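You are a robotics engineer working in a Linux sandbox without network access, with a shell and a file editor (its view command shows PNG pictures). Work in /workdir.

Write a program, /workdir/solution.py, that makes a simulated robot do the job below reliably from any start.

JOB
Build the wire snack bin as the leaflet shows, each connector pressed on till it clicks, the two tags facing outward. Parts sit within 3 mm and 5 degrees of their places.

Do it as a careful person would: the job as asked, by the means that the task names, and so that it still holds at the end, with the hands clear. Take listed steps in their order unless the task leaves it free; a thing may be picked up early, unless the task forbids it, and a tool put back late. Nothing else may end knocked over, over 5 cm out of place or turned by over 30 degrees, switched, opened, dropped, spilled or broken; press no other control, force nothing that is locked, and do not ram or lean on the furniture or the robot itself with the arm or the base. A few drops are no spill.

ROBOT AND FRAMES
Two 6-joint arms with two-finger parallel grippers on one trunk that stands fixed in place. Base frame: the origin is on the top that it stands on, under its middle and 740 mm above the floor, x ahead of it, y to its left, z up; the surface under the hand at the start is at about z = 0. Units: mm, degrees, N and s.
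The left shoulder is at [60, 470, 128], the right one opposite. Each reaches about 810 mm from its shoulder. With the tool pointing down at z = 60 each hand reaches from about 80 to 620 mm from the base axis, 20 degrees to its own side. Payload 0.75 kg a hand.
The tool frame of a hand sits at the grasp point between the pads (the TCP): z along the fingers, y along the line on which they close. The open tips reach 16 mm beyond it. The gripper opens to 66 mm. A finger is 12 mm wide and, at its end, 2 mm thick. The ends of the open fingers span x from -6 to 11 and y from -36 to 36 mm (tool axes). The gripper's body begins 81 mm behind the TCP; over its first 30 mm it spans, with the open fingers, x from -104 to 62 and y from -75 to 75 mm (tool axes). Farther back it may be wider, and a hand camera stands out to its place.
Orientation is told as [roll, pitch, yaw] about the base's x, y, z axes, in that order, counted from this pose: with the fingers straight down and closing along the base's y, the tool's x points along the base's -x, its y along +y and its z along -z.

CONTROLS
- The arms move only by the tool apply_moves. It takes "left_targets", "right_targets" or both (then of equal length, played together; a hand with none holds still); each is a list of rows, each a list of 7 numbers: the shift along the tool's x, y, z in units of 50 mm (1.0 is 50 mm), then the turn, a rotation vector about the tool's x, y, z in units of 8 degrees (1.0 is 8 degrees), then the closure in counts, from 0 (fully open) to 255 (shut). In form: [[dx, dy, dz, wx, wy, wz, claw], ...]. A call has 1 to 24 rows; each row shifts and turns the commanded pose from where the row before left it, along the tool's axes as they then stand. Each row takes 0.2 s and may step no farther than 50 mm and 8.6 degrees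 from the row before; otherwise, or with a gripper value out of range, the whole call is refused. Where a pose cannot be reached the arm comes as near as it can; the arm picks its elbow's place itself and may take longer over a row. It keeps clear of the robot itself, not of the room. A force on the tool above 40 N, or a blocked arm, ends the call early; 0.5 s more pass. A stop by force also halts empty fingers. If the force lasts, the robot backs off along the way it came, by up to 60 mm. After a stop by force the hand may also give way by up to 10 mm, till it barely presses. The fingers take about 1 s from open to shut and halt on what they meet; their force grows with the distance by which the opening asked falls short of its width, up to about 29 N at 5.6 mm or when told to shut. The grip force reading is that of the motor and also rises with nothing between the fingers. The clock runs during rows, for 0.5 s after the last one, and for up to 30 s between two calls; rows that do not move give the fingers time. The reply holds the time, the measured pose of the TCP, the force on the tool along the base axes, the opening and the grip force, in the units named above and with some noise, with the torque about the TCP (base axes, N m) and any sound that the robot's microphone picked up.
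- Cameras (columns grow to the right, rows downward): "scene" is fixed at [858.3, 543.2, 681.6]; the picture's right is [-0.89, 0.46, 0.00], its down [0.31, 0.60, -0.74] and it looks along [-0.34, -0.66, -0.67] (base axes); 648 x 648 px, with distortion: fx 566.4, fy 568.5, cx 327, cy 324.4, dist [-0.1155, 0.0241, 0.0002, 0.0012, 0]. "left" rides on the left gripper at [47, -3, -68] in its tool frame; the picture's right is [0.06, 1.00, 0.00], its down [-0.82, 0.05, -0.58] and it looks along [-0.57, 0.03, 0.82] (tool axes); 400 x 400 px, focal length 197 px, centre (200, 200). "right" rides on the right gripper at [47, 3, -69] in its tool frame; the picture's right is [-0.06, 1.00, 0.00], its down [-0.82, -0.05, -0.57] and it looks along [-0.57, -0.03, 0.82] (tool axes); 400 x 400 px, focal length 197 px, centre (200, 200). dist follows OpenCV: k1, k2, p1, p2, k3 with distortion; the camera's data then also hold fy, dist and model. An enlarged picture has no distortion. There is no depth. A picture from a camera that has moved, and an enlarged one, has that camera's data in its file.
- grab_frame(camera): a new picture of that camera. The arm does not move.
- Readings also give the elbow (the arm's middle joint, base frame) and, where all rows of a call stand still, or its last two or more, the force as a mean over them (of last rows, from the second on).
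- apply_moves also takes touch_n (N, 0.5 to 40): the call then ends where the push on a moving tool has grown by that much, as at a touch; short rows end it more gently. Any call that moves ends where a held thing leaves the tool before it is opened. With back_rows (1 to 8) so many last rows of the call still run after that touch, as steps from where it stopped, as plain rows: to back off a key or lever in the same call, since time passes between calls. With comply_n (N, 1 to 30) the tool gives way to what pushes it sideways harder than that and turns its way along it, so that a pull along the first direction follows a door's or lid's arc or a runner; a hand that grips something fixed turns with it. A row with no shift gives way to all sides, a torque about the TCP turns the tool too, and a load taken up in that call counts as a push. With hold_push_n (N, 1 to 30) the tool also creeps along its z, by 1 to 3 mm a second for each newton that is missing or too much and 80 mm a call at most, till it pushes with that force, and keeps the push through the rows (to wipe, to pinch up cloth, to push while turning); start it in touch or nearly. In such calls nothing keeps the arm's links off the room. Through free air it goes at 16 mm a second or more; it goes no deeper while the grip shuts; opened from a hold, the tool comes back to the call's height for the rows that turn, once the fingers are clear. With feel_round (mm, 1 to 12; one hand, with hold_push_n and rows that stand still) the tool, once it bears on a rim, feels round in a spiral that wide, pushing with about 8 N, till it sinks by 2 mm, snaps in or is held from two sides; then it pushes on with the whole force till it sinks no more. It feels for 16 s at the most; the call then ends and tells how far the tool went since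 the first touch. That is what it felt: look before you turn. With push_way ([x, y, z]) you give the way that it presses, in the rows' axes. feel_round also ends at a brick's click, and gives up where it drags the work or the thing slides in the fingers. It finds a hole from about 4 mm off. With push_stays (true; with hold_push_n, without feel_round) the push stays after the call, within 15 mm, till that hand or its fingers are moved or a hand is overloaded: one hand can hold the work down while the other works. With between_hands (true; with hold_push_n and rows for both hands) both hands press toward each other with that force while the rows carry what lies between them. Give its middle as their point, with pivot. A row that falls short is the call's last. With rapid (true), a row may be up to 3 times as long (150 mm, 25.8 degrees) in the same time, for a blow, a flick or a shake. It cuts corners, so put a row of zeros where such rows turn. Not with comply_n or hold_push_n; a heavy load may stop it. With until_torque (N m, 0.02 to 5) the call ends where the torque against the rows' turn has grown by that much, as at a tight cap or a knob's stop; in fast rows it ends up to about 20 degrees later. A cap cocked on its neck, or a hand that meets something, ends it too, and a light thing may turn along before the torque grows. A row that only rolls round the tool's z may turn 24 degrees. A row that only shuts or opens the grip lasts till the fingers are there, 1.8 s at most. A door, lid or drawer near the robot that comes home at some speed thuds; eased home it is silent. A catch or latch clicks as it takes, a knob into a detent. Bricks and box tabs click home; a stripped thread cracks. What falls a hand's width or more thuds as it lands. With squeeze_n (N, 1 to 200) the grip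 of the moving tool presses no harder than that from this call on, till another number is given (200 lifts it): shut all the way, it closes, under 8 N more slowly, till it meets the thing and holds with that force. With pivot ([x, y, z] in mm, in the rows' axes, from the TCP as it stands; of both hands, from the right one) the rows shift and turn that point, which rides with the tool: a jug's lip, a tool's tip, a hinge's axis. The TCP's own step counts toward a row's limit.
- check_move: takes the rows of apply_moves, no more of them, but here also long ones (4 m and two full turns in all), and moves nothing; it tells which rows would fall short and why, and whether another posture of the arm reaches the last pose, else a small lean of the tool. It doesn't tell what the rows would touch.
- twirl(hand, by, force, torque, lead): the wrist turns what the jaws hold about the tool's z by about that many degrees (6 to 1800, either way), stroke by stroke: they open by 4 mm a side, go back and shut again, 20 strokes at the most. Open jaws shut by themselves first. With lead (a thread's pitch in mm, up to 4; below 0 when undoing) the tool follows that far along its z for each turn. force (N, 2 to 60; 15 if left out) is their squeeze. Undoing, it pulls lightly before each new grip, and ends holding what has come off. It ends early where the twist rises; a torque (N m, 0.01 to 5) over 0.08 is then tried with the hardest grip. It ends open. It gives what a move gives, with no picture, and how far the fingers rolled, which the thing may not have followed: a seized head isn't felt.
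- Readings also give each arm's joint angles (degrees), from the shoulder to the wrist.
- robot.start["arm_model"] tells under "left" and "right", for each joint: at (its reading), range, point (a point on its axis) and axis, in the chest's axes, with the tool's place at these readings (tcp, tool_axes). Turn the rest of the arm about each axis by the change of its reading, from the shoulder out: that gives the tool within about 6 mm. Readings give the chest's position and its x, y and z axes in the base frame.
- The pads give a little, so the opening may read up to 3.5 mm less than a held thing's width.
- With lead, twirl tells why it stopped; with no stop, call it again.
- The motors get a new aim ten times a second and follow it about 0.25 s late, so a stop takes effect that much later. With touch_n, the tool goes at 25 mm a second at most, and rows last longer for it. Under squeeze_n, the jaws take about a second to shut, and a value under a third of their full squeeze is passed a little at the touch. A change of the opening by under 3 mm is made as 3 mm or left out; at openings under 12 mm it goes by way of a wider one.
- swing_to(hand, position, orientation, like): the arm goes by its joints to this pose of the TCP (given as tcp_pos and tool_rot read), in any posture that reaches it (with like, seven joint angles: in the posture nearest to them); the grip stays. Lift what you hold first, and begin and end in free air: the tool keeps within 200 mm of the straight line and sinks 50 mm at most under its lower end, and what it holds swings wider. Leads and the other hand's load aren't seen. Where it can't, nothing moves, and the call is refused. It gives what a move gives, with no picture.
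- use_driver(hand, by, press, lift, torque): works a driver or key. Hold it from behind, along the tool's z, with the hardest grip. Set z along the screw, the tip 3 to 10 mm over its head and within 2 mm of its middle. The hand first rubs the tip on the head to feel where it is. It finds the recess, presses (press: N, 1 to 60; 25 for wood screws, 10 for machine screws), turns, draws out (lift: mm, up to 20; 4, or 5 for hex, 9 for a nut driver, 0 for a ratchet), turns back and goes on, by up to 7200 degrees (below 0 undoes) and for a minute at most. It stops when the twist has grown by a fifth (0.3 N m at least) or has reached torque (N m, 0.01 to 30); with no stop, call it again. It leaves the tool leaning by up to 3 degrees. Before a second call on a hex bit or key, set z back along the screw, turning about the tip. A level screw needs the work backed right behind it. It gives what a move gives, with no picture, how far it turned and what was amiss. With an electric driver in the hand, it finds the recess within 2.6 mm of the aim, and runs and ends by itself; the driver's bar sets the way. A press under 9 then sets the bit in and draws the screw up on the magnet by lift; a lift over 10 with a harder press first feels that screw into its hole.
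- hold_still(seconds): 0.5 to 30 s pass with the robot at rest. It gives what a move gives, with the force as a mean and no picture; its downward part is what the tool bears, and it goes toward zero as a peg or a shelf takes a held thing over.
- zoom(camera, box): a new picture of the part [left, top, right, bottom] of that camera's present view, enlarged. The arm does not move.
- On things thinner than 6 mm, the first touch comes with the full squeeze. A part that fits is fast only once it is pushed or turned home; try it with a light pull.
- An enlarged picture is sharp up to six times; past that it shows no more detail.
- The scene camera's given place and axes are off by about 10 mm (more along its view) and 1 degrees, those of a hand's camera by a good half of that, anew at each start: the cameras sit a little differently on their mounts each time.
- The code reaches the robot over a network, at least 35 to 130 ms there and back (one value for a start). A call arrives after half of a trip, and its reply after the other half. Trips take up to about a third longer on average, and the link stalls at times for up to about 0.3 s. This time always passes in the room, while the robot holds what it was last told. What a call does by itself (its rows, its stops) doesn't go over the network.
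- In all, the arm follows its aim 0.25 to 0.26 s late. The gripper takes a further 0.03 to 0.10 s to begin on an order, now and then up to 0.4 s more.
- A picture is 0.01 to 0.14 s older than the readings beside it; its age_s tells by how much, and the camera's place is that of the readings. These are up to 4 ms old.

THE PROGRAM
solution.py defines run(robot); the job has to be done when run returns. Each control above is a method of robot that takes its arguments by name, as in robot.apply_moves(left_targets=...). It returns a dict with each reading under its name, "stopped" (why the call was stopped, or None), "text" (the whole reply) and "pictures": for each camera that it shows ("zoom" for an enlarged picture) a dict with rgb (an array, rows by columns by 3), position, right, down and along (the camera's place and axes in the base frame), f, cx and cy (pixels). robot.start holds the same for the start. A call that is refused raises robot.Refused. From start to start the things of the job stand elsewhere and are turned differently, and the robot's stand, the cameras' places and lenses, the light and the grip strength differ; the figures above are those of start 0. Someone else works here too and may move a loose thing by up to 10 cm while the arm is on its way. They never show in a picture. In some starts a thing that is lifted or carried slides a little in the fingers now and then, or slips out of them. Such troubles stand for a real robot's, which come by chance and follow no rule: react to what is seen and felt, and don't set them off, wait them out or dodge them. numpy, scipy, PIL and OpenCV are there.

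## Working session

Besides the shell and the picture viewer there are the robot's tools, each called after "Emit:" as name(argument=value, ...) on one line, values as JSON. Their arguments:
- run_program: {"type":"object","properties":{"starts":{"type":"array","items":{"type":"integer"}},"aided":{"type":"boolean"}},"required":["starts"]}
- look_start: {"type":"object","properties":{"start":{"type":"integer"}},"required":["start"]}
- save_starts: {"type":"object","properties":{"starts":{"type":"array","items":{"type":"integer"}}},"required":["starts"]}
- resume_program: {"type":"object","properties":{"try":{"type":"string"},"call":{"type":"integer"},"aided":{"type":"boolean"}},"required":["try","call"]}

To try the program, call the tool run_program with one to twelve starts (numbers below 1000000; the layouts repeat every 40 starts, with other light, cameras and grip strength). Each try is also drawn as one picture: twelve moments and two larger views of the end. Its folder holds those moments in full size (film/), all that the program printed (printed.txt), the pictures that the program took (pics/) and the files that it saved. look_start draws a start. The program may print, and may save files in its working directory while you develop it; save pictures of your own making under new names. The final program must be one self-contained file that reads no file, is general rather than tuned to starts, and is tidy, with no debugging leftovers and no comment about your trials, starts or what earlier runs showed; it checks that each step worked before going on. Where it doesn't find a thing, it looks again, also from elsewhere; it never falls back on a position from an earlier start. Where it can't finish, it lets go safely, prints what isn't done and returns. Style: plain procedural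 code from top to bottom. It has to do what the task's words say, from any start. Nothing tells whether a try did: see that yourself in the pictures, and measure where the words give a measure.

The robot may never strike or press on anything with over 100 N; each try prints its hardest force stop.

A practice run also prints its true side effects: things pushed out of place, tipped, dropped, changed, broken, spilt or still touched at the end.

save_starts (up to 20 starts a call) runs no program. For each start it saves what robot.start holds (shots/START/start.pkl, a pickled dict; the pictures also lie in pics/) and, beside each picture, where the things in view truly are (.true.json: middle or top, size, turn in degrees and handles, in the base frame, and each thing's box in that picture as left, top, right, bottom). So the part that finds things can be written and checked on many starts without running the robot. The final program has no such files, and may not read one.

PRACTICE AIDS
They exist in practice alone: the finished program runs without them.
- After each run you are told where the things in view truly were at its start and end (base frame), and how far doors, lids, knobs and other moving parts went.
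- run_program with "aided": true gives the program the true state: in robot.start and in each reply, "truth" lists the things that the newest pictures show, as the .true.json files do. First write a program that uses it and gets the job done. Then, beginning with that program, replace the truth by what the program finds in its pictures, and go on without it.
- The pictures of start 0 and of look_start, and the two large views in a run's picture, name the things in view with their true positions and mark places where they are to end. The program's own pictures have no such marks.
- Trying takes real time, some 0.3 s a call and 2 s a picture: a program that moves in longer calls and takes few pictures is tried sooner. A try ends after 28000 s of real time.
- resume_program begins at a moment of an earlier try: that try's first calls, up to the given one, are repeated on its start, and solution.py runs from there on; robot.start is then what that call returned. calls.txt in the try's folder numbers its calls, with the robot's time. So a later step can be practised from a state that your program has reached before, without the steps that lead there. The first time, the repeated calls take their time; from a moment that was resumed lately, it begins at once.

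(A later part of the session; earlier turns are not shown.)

Emit:
run_program(starts=[4])

```text
start 4: the program ran to its end; ended at 1 s after 5 calls; force stops 0; side effects: none; picture: runs/003_start4/film.png
truly, at the start (base frame, mm): wire bin floor middle [440.0, 185.0, 10.0], turned -2.0 degrees; wire grid middle [590.0, -91.0, 67.0], turned 107.0 degrees; wire grid middle [554.0, -102.0, 67.0], turned 107.0 degrees; wire grid middle [519.0, -112.0, 67.0], turned 107.0 degrees; wire grid middle [484.0, -123.0, 67.0], turned 107.0 degrees; wire grid middle [448.0, -133.0, 67.0], turned 107.0 degrees; wire grid middle [413.0, -144.0, 67.0], turned 107.0 degrees; wire grid middle [377.0, -155.0, 67.0], turned 107.0 degrees; sweet tag middle [375.0, 455.0, 36.0], turned 90.0 degrees; salty tag middle [375.0, 365.0, 36.0], turned 90.0 degrees; slotted connector middle [599.0, 339.0, 19.0], turned 11.0 degrees; slotted connector middle [612.0, 419.0, 17.0], turned 35.0 degrees; slotted connector middle [538.0, 361.0, 19.0], turned -97.0 degrees; slotted connector middle [505.0, 450.0, 19.0], turned 165.0 degrees; slotted connector middle [436.0, 342.0, 19.0], turned 169.0 degrees; slotted connector middle [435.0, 450.0, 19.0], turned -145.0 degrees
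truly, at the end (base frame, mm): wire bin floor middle [440.0, 185.0, 10.0], turned -2.0 degrees; wire grid middle [590.0, -91.0, 67.0], turned 107.0 degrees; wire grid middle [554.0, -102.0, 67.0], turned 107.0 degrees; wire grid middle [519.0, -112.0, 67.0], turned 107.0 degrees; wire grid middle [484.0, -123.0, 67.0], turned 107.0 degrees; wire grid middle [448.0, -133.0, 67.0], turned 107.0 degrees; wire grid middle [413.0, -144.0, 67.0], turned 107.0 degrees; wire grid middle [377.0, -155.0, 67.0], turned 107.0 degrees; sweet tag middle [375.0, 455.0, 36.0], turned 90.0 degrees; salty tag middle [375.0, 365.0, 36.0], turned 90.0 degrees; slotted connector middle [599.0, 339.0, 19.0], turned 11.0 degrees; slotted connector middle [612.0, 419.0, 17.0], turned 35.0 degrees; slotted connector middle [538.0, 361.0, 19.0], turned -97.0 degrees; slotted connector middle [505.0, 450.0, 19.0], turned 165.0 degrees; slotted connector middle [436.0, 342.0, 19.0], turned 169.0 degrees; slotted connector middle [435.0, 450.0, 19.0], turned -145.0 degrees
3.01 times; it has an f, cx and cy of its own {'position': array([ 755.5,  -70.6, 1166.2]), 'right': array([-0.0526,  0.9986,  0.    ]), 'down': array([ 0.9763,  0.0514, -0.2103]), 'along': array([-0.21  , -0.0111, -0.9776]), 'f': 1469.7, 'cx': 58.8, 'cy': 786.5, 'age_s': 0.1, 'rgb': (648, 648, 3)} dict_keys(['stopped', 'text', '3.01 times; it has an f, cx and cy of its own', 'pictures'])
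6.33 times; it has an f, cx and cy of its own {'position': array([ 755.5,  -70.6, 1166.2]), 'right': array([-0.0526,  0.9986,  0.    ]), 'down': array([ 0.9763,  0.0514, -0.2103]), 'along': array([-0.21  , -0.0111, -0.9776]), 'f': 3087.5, 'cx': 110.5, 'cy': 1444.3, 'age_s': 0.097, 'rgb': (648, 648, 3)} dict_keys(['stopped', 'text', '6.33 times; it has an f, cx and cy of its own', 'pictures'])
5.86 times; it has an f, cx and cy of its own {'position': array([ 755.5,  -70.6, 1166.2]), 'right': array([-0.0526,  0.9986,  0.    ]), 'down': array([ 0.9763,  0.0514, -0.2103]), 'along': array([-0.21  , -0.0111, -0.9776]), 'f': 2857.5, 'cx': -462.5, 'cy': 1351.3, 'age_s': 0.094, 'rgb': (648, 648, 3)} dict_keys(['stopped', 'text', '5.86 times; it has an f, cx and cy of its own', 'pictures'])
6.39 times; it has an f, cx and cy of its own {'position': array([ 755.5,  -70.6, 1166.2]), 'right': array([-0.0526,  0.9986,  0.    ]), 'down': array([ 0.9763,  0.0514, -0.2103]), 'along': array([-0.21  , -0.0111, -0.9776]), 'f': 3117.8, 'cx': 110.4, 'cy': 1076.1, 'age_s': 0.101, 'rgb': (648, 648, 3)} dict_keys(['stopped', 'text', '6.39 times; it has an f, cx and cy of its own', 'pictures'])
5.94 times; it has an f, cx and cy of its own {'position': array([ 755.5,  -70.6, 1166.2]), 'right': array([-0.0526,  0.9986,  0.    ]), 'down': array([ 0.9763,  0.0514, -0.2103]), 'along': array([-0.21  , -0.0111, -0.9776]), 'f': 2897.9, 'cx': -436.2, 'cy': 1028.6, 'age_s': 0.089, 'rgb': (648, 648, 3)} dict_keys(['stopped', 'text', '5.94 times; it has an f, cx and cy of its own', 'pictures'])
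```

View /workdir/tmp/sheet_c.png

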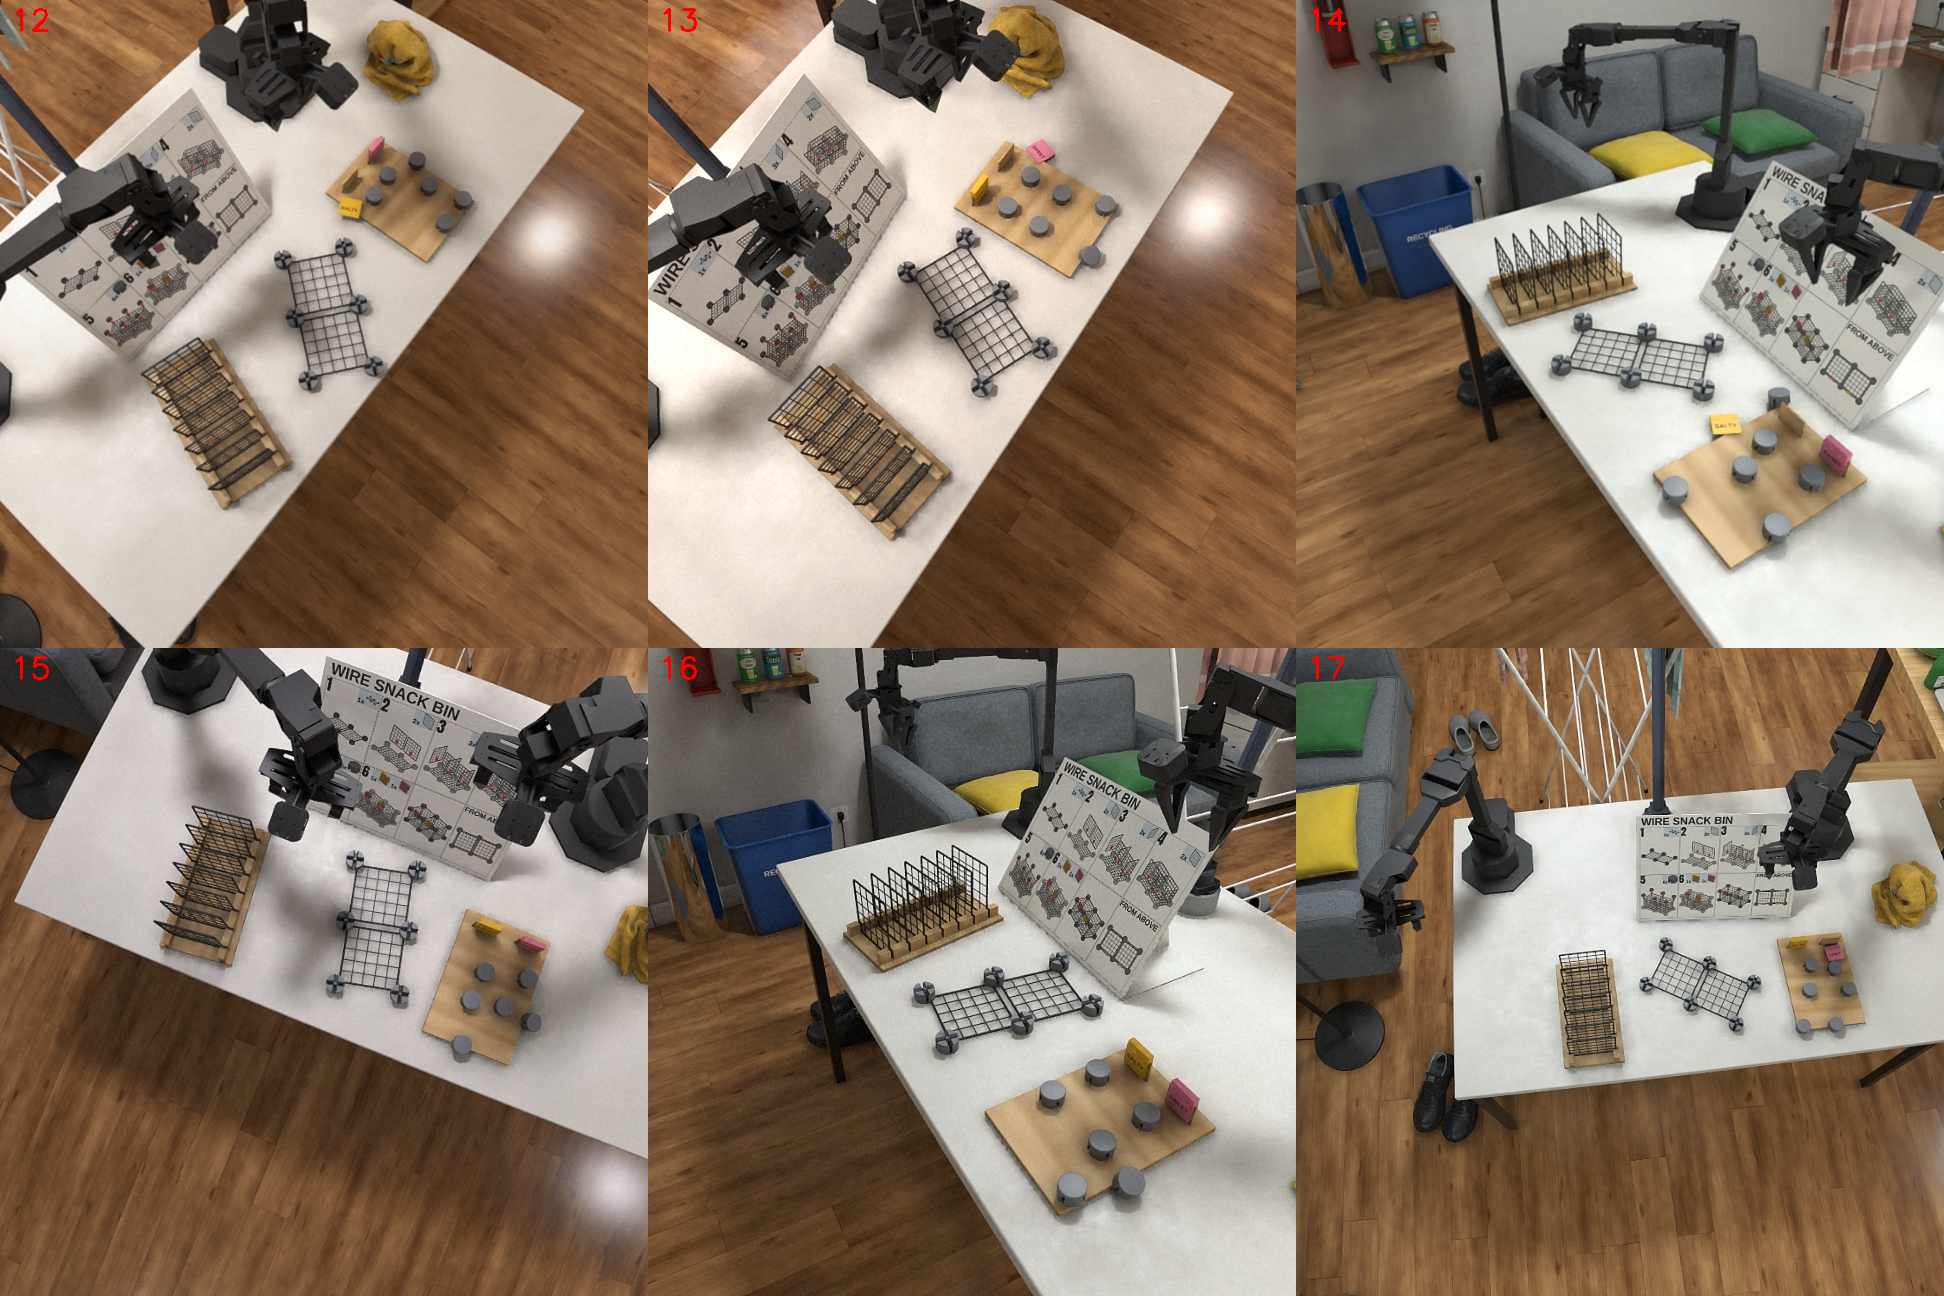

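```bash
cd /workdir; python3 -c "
import cv2,numpy as np
p='runs/003_start4/pics/00%d_zoom.png'
a=[cv2.imread(p%i)[100:560] for i in (2,3,4,5)]
cv2.imwrite('tmp/a.png',np.vstack([np.hstack(a[:2]),np.hstack(a[2:])]))"
```

```text
(no output)
```

View /workdir/tmp/a.png

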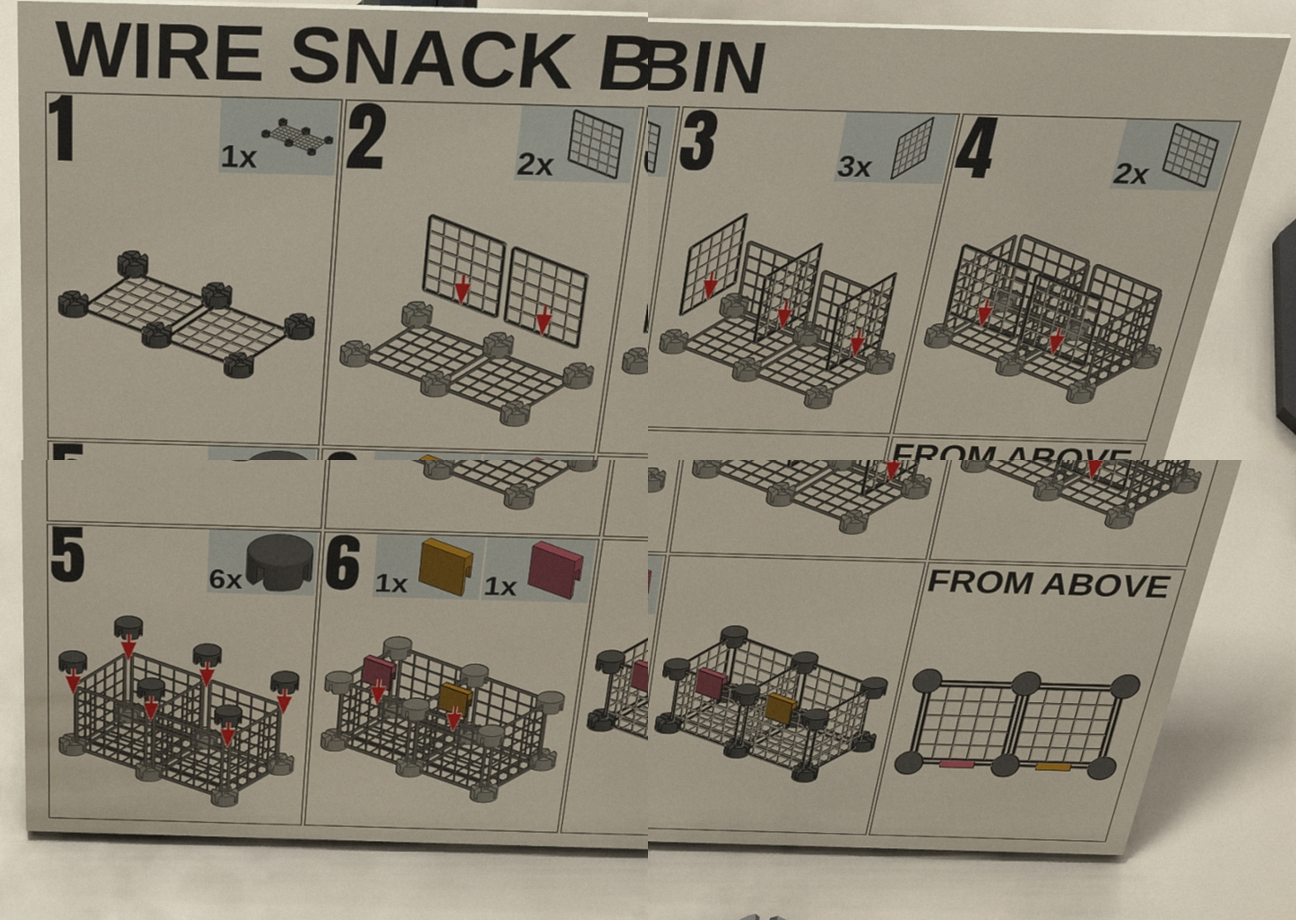

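```bash
cd /workdir; cat > solution.py <<'EOF'
import numpy as np, cv2, time
def run(robot):
    def mv(rows, **k):
        t=time.time()
        r=robot.apply_moves(right_targets=rows, **k)
        print('rows',rows[0],len(rows),'t',r['time'],'real %.1f'%(time.time()-t),r['right_tcp_pos'],r['right_tool_rot'],r['right_ft_force'],r['right_joint angles'],r['stopped'],list(r['pictures']))
        return r
    print(robot.start['right_tcp_pos'],robot.start['right_tool_rot'])
    r=mv([[0,0,0,0,0,0,0]])
    print(r['text']); print(r.keys())
    r=mv([[0,-1,0,0,0,0,0]]*3)
    r=mv([[0,0,0,0,0,0,0]]*3)
    r=mv([[-1,0,0,0,0,0,0]]*2)
    r=mv([[0,0,0,0,0,0,0]]*3)
    for ax in range(3):
        for s in (1,-1):
            for i in range(5):
                row=[0]*7; row[ax]=s*0.04
                mv([row])
    t=time.time(); r=robot.hold_still(seconds=2); print(time.time()-t, r['text'])
    t=time.time(); r=robot.grab_frame(camera='right'); print(time.time()-t, r['text'])
    t=time.time(); r=robot.zoom(camera='right',box=[100,100,300,300]); print(time.time()-t, r['text'], r['pictures']['zoom']['rgb'].shape)
    t=time.time(); r=robot.zoom(camera='scene',box=[100,100,300,300]); print(time.time()-t, r['text'], r['pictures']['zoom']['rgb'].shape)
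    r=robot.check_move(right_targets=[[-8,0,0,0,0,0,0]]); print(r)
    r=robot.swing_to(hand='right',position=[400,-300,250],orientation=[0,-30,0]); print(r['text'])
    print([a for a in dir(robot) if not a.startswith('_')])
EOF
```

```text
(no output)
```

Emit:
run_program(starts=[0])

```text
start 0: the program ran to its end; ended at 32 s after 41 calls; force stops 0; side effects: none; picture: runs/004_start0/film.png
truly, at the start (base frame, mm): wire bin floor middle [519.0, -90.0, 10.0], turned -112.0 degrees; wire grid middle [632.0, -361.0, 67.0], turned 88.0 degrees; wire grid middle [595.0, -360.0, 67.0], turned 88.0 degrees; wire grid middle [558.0, -358.0, 67.0], turned 88.0 degrees; wire grid middle [521.0, -357.0, 67.0], turned 88.0 degrees; wire grid middle [484.0, -355.0, 67.0], turned 88.0 degrees; wire grid middle [447.0, -354.0, 67.0], turned 88.0 degrees; wire grid middle [410.0, -352.0, 67.0], turned 88.0 degrees; sweet tag middle [425.0, 255.0, 36.0], turned 90.0 degrees; salty tag middle [444.0, 123.0, 14.0], turned 73.0 degrees; slotted connector middle [678.0, 118.0, 10.0], turned 148.0 degrees; slotted connector middle [666.0, 268.0, 16.0], turned -68.0 degrees; slotted connector middle [594.0, 137.0, 19.0], turned 58.0 degrees; slotted connector middle [563.0, 269.0, 19.0], turned -129.0 degrees; slotted connector middle [537.0, 150.0, 19.0], turned -177.0 degrees; slotted connector middle [469.0, 224.0, 19.0], turned -132.0 degrees
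truly, at the end (base frame, mm): wire bin floor middle [519.0, -90.0, 10.0], turned -112.0 degrees; wire grid middle [632.0, -361.0, 67.0], turned 88.0 degrees; wire grid middle [595.0, -360.0, 67.0], turned 88.0 degrees; wire grid middle [558.0, -358.0, 67.0], turned 88.0 degrees; wire grid middle [521.0, -357.0, 67.0], turned 88.0 degrees; wire grid middle [484.0, -355.0, 67.0], turned 88.0 degrees; wire grid middle [447.0, -354.0, 67.0], turned 88.0 degrees; wire grid middle [410.0, -352.0, 67.0], turned 88.0 degrees; sweet tag middle [425.0, 255.0, 36.0], turned 90.0 degrees; salty tag middle [444.0, 123.0, 14.0], turned 73.0 degrees; slotted connector middle [678.0, 118.0, 10.0], turned 148.0 degrees; slotted connector middle [666.0, 268.0, 16.0], turned -68.0 degrees; slotted connector middle [594.0, 137.0, 19.0], turned 58.0 degrees; slotted connector middle [563.0, 269.0, 19.0], turned -129.0 degrees; slotted connector middle [537.0, 150.0, 19.0], turned -177.0 degrees; slotted connector middle [469.0, 224.0, 19.0], turned -132.0 degrees
 real 0.5 [412.3, -316.5, 265.6] [-0.6, 1.5, 0.1] [0.5, -0.2, -1.5] [23.5, 6.6, 0.0, 74.7, 0.1, 100.4, 23.3] None []
rows [0, 0, -0.04, 0, 0, 0, 0] 1 t 27.2 real 0.9 [412.5, -316.4, 268.2] [-0.5, 1.4, 0.1] [-1.0, 0.2, -2.5] [23.5, 6.6, 0.0, 74.1, 0.1, 100.8, 23.3] None []
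rows [0, 0, -0.04, 0, 0, 0, 0] 1 t 28.0 real 0.6 [412.4, -316.3, 272.4] [-0.4, 1.1, 0.1] [-1.0, -0.3, -0.6] [23.5, 6.6, 0.0, 73.3, 0.1, 101.4, 23.3] None []
1.891801357269287 time: 30.5
left_tcp_pos: [342.8, 78.9, 212.8]
left_tool_rot: [0.9, 0.6, -0.4]
left_ft_force: [0.5, -0.2, 1.0]
left_mean force: [-0.18, 0.21, 0.01]
left_wrist_torque: [-0.06, -0.02, -0.02]
left_gripper_width: 66.0
left_finger_force: 0.0
left_joint angles: [54.1, 27.2, 0.0, 54.3, 0.0, 99.7, 53.7]
left_elbow: [171.0, 315.8, 367.9]
right_tcp_pos: [412.5, -316.5, 273.2]
right_tool_rot: [-0.4, 1.1, 0.1]
right_ft_force: [-0.6, -0.4, -1.9]
right_mean force: [-1.07, -0.59, -1.51]
right_wrist_torque: [0.04, -0.08, -0.04]
right_gripper_width: 66.0
right_finger_force: 0.0
right_joint angles: [23.5, 6.6, 0.0, 73.2, 0.1, 101.5, 23.3]
right_elbow: [145.8, -433.0, 419.0]
chest position: [-0.2, -0.1, 128.2]
chest axes: [[1.0, 0.0, 0.0], [0.0, 1.0, 0.0], [0.0, 0.0, 1.0]]
0.47118711471557617 taken
0.43637871742248535 2.00 times; it has an f, cx and cy of its own (400, 400, 3)
0.7991583347320557 3.10 times; it has an f, cx and cy of its own (648, 648, 3)
{'stopped': None, 'text': 'right hand would fall short: row 1 (row 1: joint 5 at its end (1 is at the shoulder); short by 284.0 mm and 0.0 degrees; no clear posture reaches the last pose from here)', 'right hand would fall short': 'row 1 (row 1: joint 5 at its end (1 is at the shoulder); short by 284.0 mm and 0.0 degrees; no clear posture reaches the last pose from here)', 'pictures': {}}
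time: 32.2
left_tcp_pos: [342.8, 78.9, 212.8]
left_tool_rot: [0.9, 0.6, -0.4]
left_ft_force: [-0.7, 0.6, -0.2]
left_wrist_torque: [-0.03, -0.03, -0.01]
left_gripper_width: 66.0
left_finger_force: 0.1
left_joint angles: [54.1, 27.2, 0.0, 54.2, 0.0, 99.7, 53.7]
left_elbow: [171.0, 315.8, 367.9]
right_tcp_pos: [400.9, -299.6, 241.7]
right_tool_rot: [-1.0, -28.5, 0.3]
right_ft_force: [1.7, 2.1, 0.5]
right_wrist_torque: [-0.02, 0.03, -0.05]
right_gripper_width: 66.0
right_finger_force: 0.0
right_joint angles: [35.2, -11.0, 0.0, 104.2, -18.5, 64.6, 39.9]
right_elbow: [61.2, -469.0, 434.2]
chest position: [-0.2, -0.1, 128.2]
chest axes: [[1.0, 0.0, 0.0], [0.0, 1.0, 0.0], [0.0, 0.0, 1.0]]
['Refused', 'start']
```

```bash
cd /workdir; cat runs/004_start0/printed.txt; ls runs/004_start0/pics | wc -l
```

```text
[311.4, -167.1, 275.8] [-0.6, 0.5, 0.2]
rows [0, 0, 0, 0, 0, 0, 0] 1 t 0.8 real 0.7 [311.3, -166.8, 275.9] [-0.6, 0.6, 0.2] [-0.9, -0.4, 0.0] [50.3, 8.3, 0.0, 70.3, 0.1, 102.2, 50.1] None []
time: 0.8
left_tcp_pos: [342.9, 78.8, 212.9]
left_tool_rot: [0.8, 0.6, -0.4]
left_ft_force: [-0.6, 0.8, -0.2]
left_mean force: [-0.47, 0.77, -0.53]
left_wrist_torque: [-0.07, -0.04, -0.04]
left_gripper_width: 66.0
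left_finger_force: 0.1
left_joint angles: [54.1, 27.1, 0.0, 54.4, 0.0, 99.6, 53.7]
left_elbow: [171.0, 315.8, 367.9]
right_tcp_pos: [311.3, -166.8, 275.9]
right_tool_rot: [-0.6, 0.6, 0.2]
right_ft_force: [-0.9, -0.4, 0.0]
right_mean force: [-0.15, 0.23, -0.24]
right_wrist_torque: [-0.01, -0.02, -0.02]
right_gripper_width: 66.0
right_finger_force: 0.1
right_joint angles: [50.3, 8.3, 0.0, 70.3, 0.1, 102.2, 50.1]
right_elbow: [125.1, -391.0, 415.9]
right joints allow a turn about the tool's z of: [120.0, -220.0]
chest position: [-0.2, -0.1, 128.2]
chest axes: [[1.0, 0.0, 0.0], [0.0, 1.0, 0.0], [0.0, 0.0, 1.0]]
dict_keys(['stopped', 'text', 'time', 'left_tcp_pos', 'left_tool_rot', 'left_ft_force', 'left_mean force', 'left_wrist_torque', 'left_gripper_width', 'left_finger_force', 'left_joint angles', 'left_elbow', 'right_tcp_pos', 'right_tool_rot', 'right_ft_force', 'right_mean force', 'right_wrist_torque', 'right_gripper_width', 'right_finger_force', 'right_joint angles', 'right_elbow', "right joints allow a turn about the tool's z of", 'chest position', 'chest axes', 'pictures'])
rows [0, -1, 0, 0, 0, 0, 0] 3 t 1.9 real 0.9 [312.5, -316.9, 277.3] [-0.4, 1.0, 0.0] [1.4, 0.2, 2.0] [31.1, -10.8, 0.0, 92.5, 0.2, 99.4, 31.1] None []
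rows [0, 0, 0, 0, 0, 0, 0] 3 t 3.1 real 0.9 [312.1, -317.1, 276.6] [-0.5, 1.2, 0.1] [2.1, 0.7, 2.0] [31.1, -10.8, 0.0, 92.7, 0.2, 99.4, 31.0] None []
rows [-1, 0, 0, 0, 0, 0, 0] 2 t 4.0 real 0.7 [410.8, -320.5, 274.9] [-0.2, 0.9, 0.0] [-2.1, -1.9, -2.3] [23.0, 5.7, 0.0, 73.9, 0.2, 101.3, 23.0] None []
rows [0, 0, 0, 0, 0, 0, 0] 3 t 5.2 real 0.8 [412.0, -320.1, 275.7] [-0.2, 0.8, 0.0] [-2.9, -1.5, -2.2] [23.0, 6.0, 0.0, 73.4, 0.2, 101.5, 23.0] None []
rows [0.04, 0, 0, 0, 0, 0, 0] 1 t 6.0 real 1.1 [412.0, -320.1, 275.7] [-0.1, 0.8, 0.0] [-1.2, -0.6, -0.5] [23.0, 6.0, 0.0, 73.4, 0.2, 101.5, 23.0] None []
rows [0.04, 0, 0, 0, 0, 0, 0] 1 t 6.7 real 0.6 [410.7, -318.6, 275.1] [-0.2, 0.9, 0.2] [1.9, 0.9, 1.3] [23.3, 6.0, 0.0, 73.5, 0.2, 101.5, 23.0] None []
rows [0.04, 0, 0, 0, 0, 0, 0] 1 t 7.5 real 0.6 [409.2, -317.5, 273.5] [-0.3, 1.2, 0.2] [2.6, 1.9, 1.7] [23.5, 6.0, 0.0, 73.9, 0.2, 101.4, 23.3] None []
rows [0.04, 0, 0, 0, 0, 0, 0] 1 t 8.3 real 0.6 [406.5, -316.8, 272.3] [-0.5, 1.4, 0.2] [3.3, 1.3, 2.8] [23.8, 5.6, 0.0, 74.5, 0.1, 101.4, 23.6] None []
rows [0.04, 0, 0, 0, 0, 0, 0] 1 t 9.0 real 0.6 [403.9, -317.0, 272.2] [-0.5, 1.3, 0.2] [3.1, 1.4, 1.3] [23.9, 5.0, 0.0, 75.4, 0.1, 101.1, 23.7] None []
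rows [-0.04, 0, 0, 0, 0, 0, 0] 1 t 9.8 real 0.6 [403.9, -316.9, 272.3] [-0.5, 1.3, 0.2] [1.7, 0.4, 0.0] [23.9, 5.0, 0.0, 75.4, 0.1, 101.1, 23.7] None []
rows [-0.04, 0, 0, 0, 0, 0, 0] 1 t 10.6 real 0.6 [404.5, -316.8, 274.0] [-0.3, 1.0, 0.2] [-1.2, -1.3, -2.2] [23.9, 5.0, 0.0, 75.0, 0.1, 101.1, 23.7] None []
rows [-0.04, 0, 0, 0, 0, 0, 0] 1 t 11.3 real 1.0 [405.8, -316.4, 276.4] [-0.2, 0.6, 0.2] [-2.9, -1.0, -2.2] [23.9, 5.0, 0.0, 74.5, 0.1, 101.1, 23.7] None []
rows [-0.04, 0, 0, 0, 0, 0, 0] 1 t 12.1 real 0.6 [407.8, -316.6, 276.8] [-0.2, 0.6, 0.2] [-2.8, -1.5, -3.2] [23.8, 5.4, 0.0, 74.0, 0.1, 101.3, 23.6] None []
rows [-0.04, 0, 0, 0, 0, 0, 0] 1 t 12.8 real 0.6 [409.5, -316.6, 276.2] [-0.2, 0.7, 0.2] [-2.8, -1.2, -1.2] [23.6, 5.8, 0.0, 73.6, 0.1, 101.4, 23.4] None []
rows [0, 0.04, 0, 0, 0, 0, 0] 1 t 13.6 real 0.6 [411.0, -316.2, 276.1] [-0.2, 0.6, 0.2] [-2.6, -0.8, -2.3] [23.6, 6.0, 0.0, 73.2, 0.1, 101.4, 23.4] None []
rows [0, 0.04, 0, 0, 0, 0, 0] 1 t 14.3 real 0.6 [410.7, -313.7, 276.5] [-0.2, 0.6, 0.2] [-2.2, -1.6, -2.2] [24.0, 6.2, 0.0, 73.0, 0.1, 101.5, 23.7] None []
rows [0, 0.04, 0, 0, 0, 0, 0] 1 t 15.1 real 0.6 [410.1, -311.6, 276.7] [-0.2, 0.6, 0.2] [-2.4, -2.5, -2.9] [24.3, 6.3, 0.0, 72.8, 0.1, 101.6, 24.0] None []
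rows [0, 0.04, 0, 0, 0, 0, 0] 1 t 15.9 real 0.6 [410.9, -310.4, 276.3] [-0.2, 0.6, 0.2] [-2.0, -1.8, -1.5] [24.4, 6.5, 0.0, 72.6, 0.1, 101.6, 24.2] None []
rows [0, 0.04, 0, 0, 0, 0, 0] 1 t 16.6 real 0.9 [410.7, -308.3, 276.7] [-0.2, 0.6, 0.2] [-3.3, -1.4, -2.6] [24.7, 6.7, 0.0, 72.3, 0.1, 101.7, 24.4] None []
rows [0, -0.04, 0, 0, 0, 0, 0] 1 t 17.4 real 0.6 [410.9, -308.0, 276.9] [-0.2, 0.6, 0.2] [-0.6, 0.3, -0.3] [24.7, 6.7, 0.0, 72.2, 0.1, 101.8, 24.5] None []
rows [0, -0.04, 0, 0, 0, 0, 0] 1 t 18.1 real 0.6 [411.0, -308.9, 277.0] [-0.2, 0.6, 0.1] [1.6, 1.0, 1.6] [24.6, 6.7, 0.0, 72.2, 0.1, 101.8, 24.4] None []
rows [0, -0.04, 0, 0, 0, 0, 0] 1 t 18.9 real 0.6 [411.5, -310.5, 275.7] [-0.3, 0.8, 0.1] [1.5, 1.1, 1.2] [24.4, 6.7, 0.0, 72.4, 0.1, 101.8, 24.2] None []
rows [0, -0.04, 0, 0, 0, 0, 0] 1 t 19.6 real 0.6 [412.3, -312.6, 275.9] [-0.3, 0.8, 0.2] [2.1, 0.9, 1.1] [24.0, 6.7, 0.0, 72.5, 0.1, 101.7, 23.8] None []
rows [0, -0.04, 0, 0, 0, 0, 0] 1 t 20.4 real 0.6 [412.7, -314.9, 275.0] [-0.3, 1.0, 0.2] [2.3, 0.1, 1.1] [23.7, 6.7, 0.0, 72.6, 0.1, 101.7, 23.5] None []
rows [0, 0, 0.04, 0, 0, 0, 0] 1 t 21.2 real 0.5 [412.7, -315.1, 272.1] [-0.4, 1.1, 0.1] [2.0, 1.6, 0.5] [23.6, 6.7, 0.0, 73.2, 0.1, 101.4, 23.5] None []
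rows [0, 0, 0.04, 0, 0, 0, 0] 1 t 21.9 real 1.0 [412.4, -315.5, 269.0] [-0.5, 1.3, 0.1] [3.9, 1.2, 2.6] [23.6, 6.7, 0.0, 73.9, 0.1, 100.9, 23.5] None []
rows [0, 0, 0.04, 0, 0, 0, 0] 1 t 22.7 real 0.6 [412.9, -315.1, 267.4] [-0.4, 1.2, 0.1] [3.1, 1.4, 1.5] [23.6, 6.6, 0.0, 74.1, 0.1, 100.6, 23.5] None []
rows [0, 0, 0.04, 0, 0, 0, 0] 1 t 23.4 real 0.6 [413.1, -315.2, 265.9] [-0.5, 1.2, 0.1] [3.3, 2.3, 2.1] [23.6, 6.6, 0.0, 74.5, 0.1, 100.2, 23.5] None []
rows [0, 0, 0.04, 0, 0, 0, 0] 1 t 24.2 real 0.6 [413.2, -315.2, 263.0] [-0.5, 1.3, 0.1] [2.8, 1.8, 1.2] [23.6, 6.6, 0.0, 75.1, 0.1, 99.7, 23.4] None []
rows [0, 0, -0.04, 0, 0, 0, 0] 1 t 25.0 real 0.6 [413.2, -315.3, 263.0] [-0.5, 1.2, 0.1] [2.0, -0.1, -0.6] [23.6, 6.6, 0.0, 75.1, 0.1, 99.7, 23.4] None []
rows [0, 0, -0.04, 0, 0, 0, 0] 1 t 25.7 real 0.6 [412.3, -316.2, 263.1] [-0.6, 1.6, 0.1] [-0.1, 0.5, -1.7] [23.5, 6.6, 0.0, 75.1, 0.1, 100.1, 23.3] None []
rows [0, 0, -0.04, 0, 0, 0, 0] 1 t 26.5 real 0.5 [412.3, -316.5, 265.6] [-0.6, 1.5, 0.1] [0.5, -0.2, -1.5] [23.5, 6.6, 0.0, 74.7, 0.1, 100.4, 23.3] None []
rows [0, 0, -0.04, 0, 0, 0, 0] 1 t 27.2 real 0.9 [412.5, -316.4, 268.2] [-0.5, 1.4, 0.1] [-1.0, 0.2, -2.5] [23.5, 6.6, 0.0, 74.1, 0.1, 100.8, 23.3] None []
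rows [0, 0, -0.04, 0, 0, 0, 0] 1 t 28.0 real 0.6 [412.4, -316.3, 272.4] [-0.4, 1.1, 0.1] [-1.0, -0.3, -0.6] [23.5, 6.6, 0.0, 73.3, 0.1, 101.4, 23.3] None []
1.891801357269287 time: 30.5
left_tcp_pos: [342.8, 78.9, 212.8]
left_tool_rot: [0.9, 0.6, -0.4]
left_ft_force: [0.5, -0.2, 1.0]
left_mean force: [-0.18, 0.21, 0.01]
left_wrist_torque: [-0.06, -0.02, -0.02]
left_gripper_width: 66.0
left_finger_force: 0.0
left_joint angles: [54.1, 27.2, 0.0, 54.3, 0.0, 99.7, 53.7]
left_elbow: [171.0, 315.8, 367.9]
right_tcp_pos: [412.5, -316.5, 273.2]
right_tool_rot: [-0.4, 1.1, 0.1]
right_ft_force: [-0.6, -0.4, -1.9]
right_mean force: [-1.07, -0.59, -1.51]
right_wrist_torque: [0.04, -0.08, -0.04]
right_gripper_width: 66.0
right_finger_force: 0.0
right_joint angles: [23.5, 6.6, 0.0, 73.2, 0.1, 101.5, 23.3]
right_elbow: [145.8, -433.0, 419.0]
chest position: [-0.2, -0.1, 128.2]
chest axes: [[1.0, 0.0, 0.0], [0.0, 1.0, 0.0], [0.0, 0.0, 1.0]]
0.47118711471557617 taken
0.43637871742248535 2.00 times; it has an f, cx and cy of its own (400, 400, 3)
0.7991583347320557 3.10 times; it has an f, cx and cy of its own (648, 648, 3)
{'stopped': None, 'text': 'right hand would fall short: row 1 (row 1: joint 5 at its end (1 is at the shoulder); short by 284.0 mm and 0.0 degrees; no clear posture reaches the last pose from here)', 'right hand would fall short': 'row 1 (row 1: joint 5 at its end (1 is at the shoulder); short by 284.0 mm and 0.0 degrees; no clear posture reaches the last pose from here)', 'pictures': {}}
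time: 32.2
left_tcp_pos: [342.8, 78.9, 212.8]
left_tool_rot: [0.9, 0.6, -0.4]
left_ft_force: [-0.7, 0.6, -0.2]
left_wrist_torque: [-0.03, -0.03, -0.01]
left_gripper_width: 66.0
left_finger_force: 0.1
left_joint angles: [54.1, 27.2, 0.0, 54.2, 0.0, 99.7, 53.7]
left_elbow: [171.0, 315.8, 367.9]
right_tcp_pos: [400.9, -299.6, 241.7]
right_tool_rot: [-1.0, -28.5, 0.3]
right_ft_force: [1.7, 2.1, 0.5]
right_wrist_torque: [-0.02, 0.03, -0.05]
right_gripper_width: 66.0
right_finger_force: 0.0
right_joint angles: [35.2, -11.0, 0.0, 104.2, -18.5, 64.6, 39.9]
right_elbow: [61.2, -469.0, 434.2]
chest position: [-0.2, -0.1, 128.2]
chest axes: [[1.0, 0.0, 0.0], [0.0, 1.0, 0.0], [0.0, 0.0, 1.0]]
['Refused', 'start']
12
```

```bash
cd /workdir; cat > tmp/ortho.py <<'EOF'
import pickle, numpy as np, cv2, json, sys
def project(p, P):
    d=P-np.array(p['position']); x=d@np.array(p['right']); y=d@np.array(p['down']); z=d@np.array(p['along'])
    x,y=x/z,y/z
    if 'dist' in p:
        k1,k2,p1,p2,k3=p['dist']; r2=x*x+y*y; s=1+k1*r2+k2*r2*r2+k3*r2**3
        x,y=x*s+2*p1*x*y+p2*(r2+2*x*x), y*s+p1*(r2+2*y*y)+2*p2*x*y
    return np.stack([p['cx']+p['f']*x,p['cy']+p.get('fy',p['f'])*y],-1)
ims=[]
for s in map(int,sys.argv[1:]):
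    d=pickle.load(open(f'shots/{s}/start.pkl','rb')); p=d['pictures']['scene']
    xs=np.arange(0,800,2.5); ys=np.arange(-550,700,2.5)
    X,Y=np.meshgrid(xs,ys,indexing='ij')
    uv=project(p,np.stack([X,Y,0*X],-1)).astype(np.float32)
    im=cv2.remap(p['rgb'][:,:,::-1],uv[...,0],uv[...,1],cv2.INTER_LINEAR)
    for x in range(0,800,100): im[int(x/2.5),::4]=(255,0,0)
    for y in range(-500,700,100): im[::4,int((y+550)/2.5)]=(255,0,0) if y else (0,0,255)
    cv2.putText(im,str(s),(10,30),0,1,(0,0,255),2); ims.append(im)
cv2.imwrite('tmp/a.png',np.vstack([np.hstack(ims[i:i+4]) for i in range(0,len(ims),4)]))
EOF
python3 tmp/ortho.py $(seq 0 19)
```

```text
(no output)
```

View /workdir/tmp/a.png

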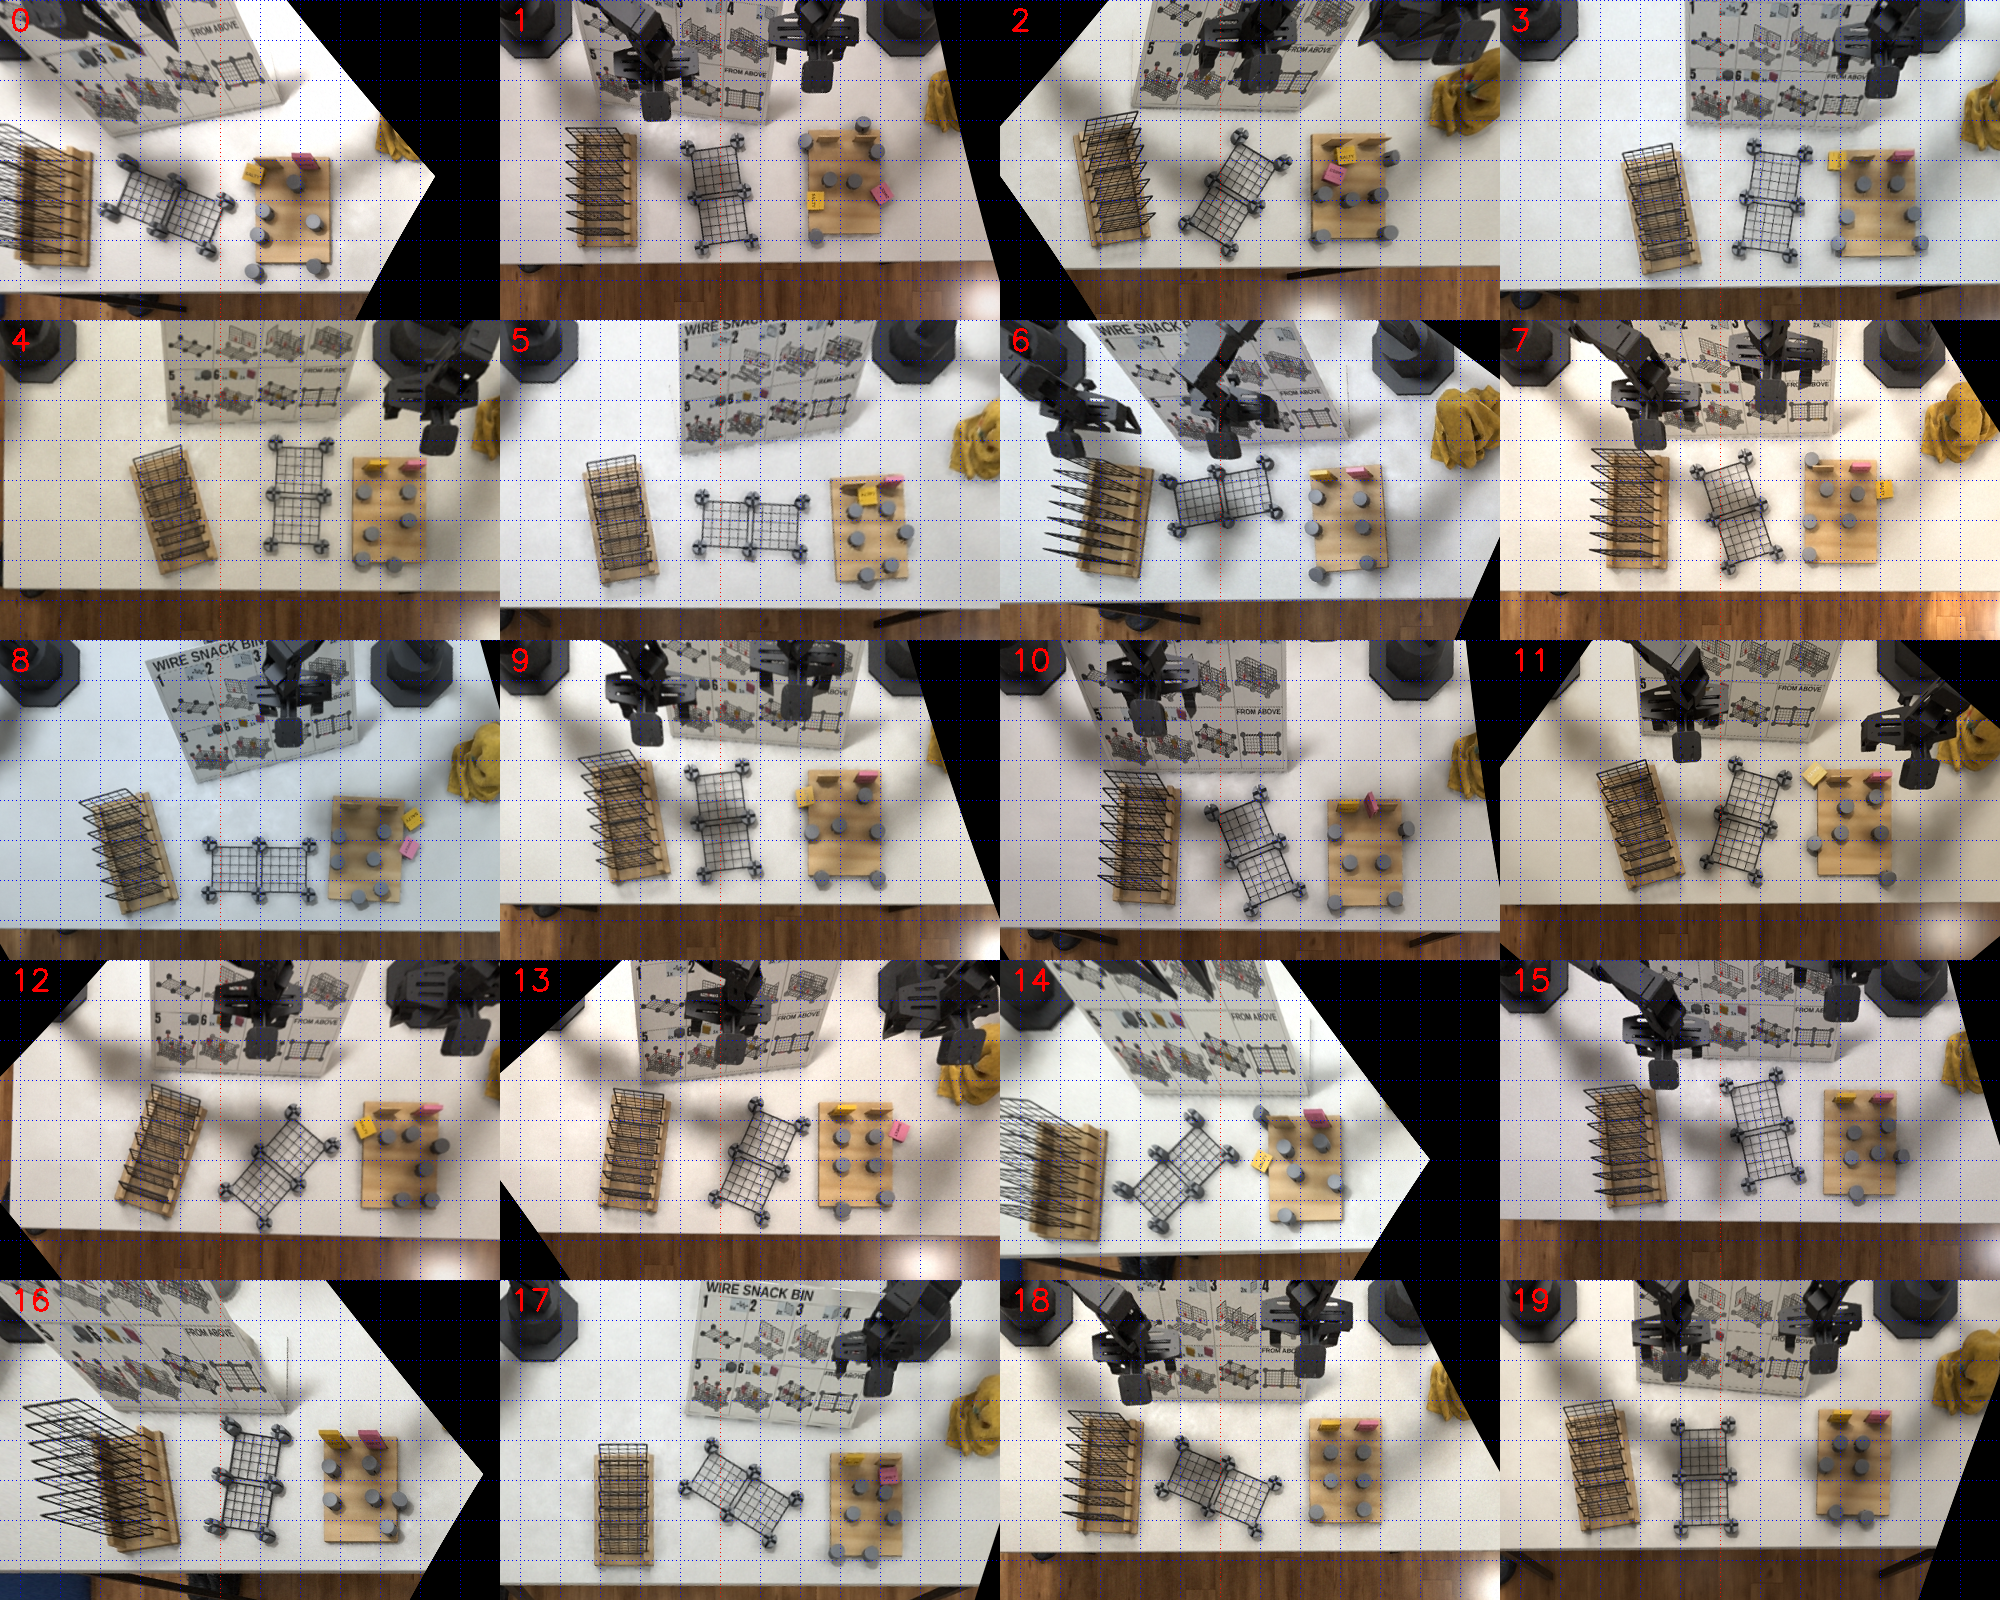

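```bash
cd /workdir; cat > tmp/leaf.py <<'EOF'
import pickle, numpy as np, cv2, json, sys
sys.argv=['x']
exec(open('tmp/ortho.py').read().split('ims=[]')[0])
cen={0:(200,20),1:(250,60),2:(180,190),3:(260,310),4:(190,250),5:(215,280),6:(230,190),7:(230,220),8:(260,260),9:(200,270),10:(260,100),11:(190,180),12:(220,210),13:(190,150),14:(260,150),15:(190,230),16:(260,90),17:(290,280),18:(240,150),19:(220,160)}
ims=[]
for s in range(20):
    d=pickle.load(open(f'shots/{s}/start.pkl','rb')); p=d['pictures']['scene']
    xs=cen[s][0]+np.arange(-90,90,.6); ys=cen[s][1]+np.arange(-250,80,.7)
    X,Y=np.meshgrid(xs,ys,indexing='ij')
    uv=project(p,np.stack([X,Y,0*X],-1)).astype(np.float32)
    im=cv2.remap(p['rgb'][:,:,::-1],uv[...,0],uv[...,1],cv2.INTER_CUBIC)
    h=cv2.cvtColor(im,cv2.COLOR_BGR2HSV).astype(float); h[...,1]=np.clip(h[...,1]*1.8,0,255); h[...,2]=np.clip(h[...,2]*1.3,0,255)
    im=cv2.cvtColor(h.astype(np.uint8),cv2.COLOR_HSV2BGR)
    cv2.putText(im,str(s),(10,30),0,1,(0,0,255),2); ims.append(im)
cv2.imwrite('tmp/a.png',np.vstack([np.hstack(ims[i:i+4]) for i in range(0,len(ims),4)]))
EOF
python3 tmp/leaf.py
```

```text
(no output)
```

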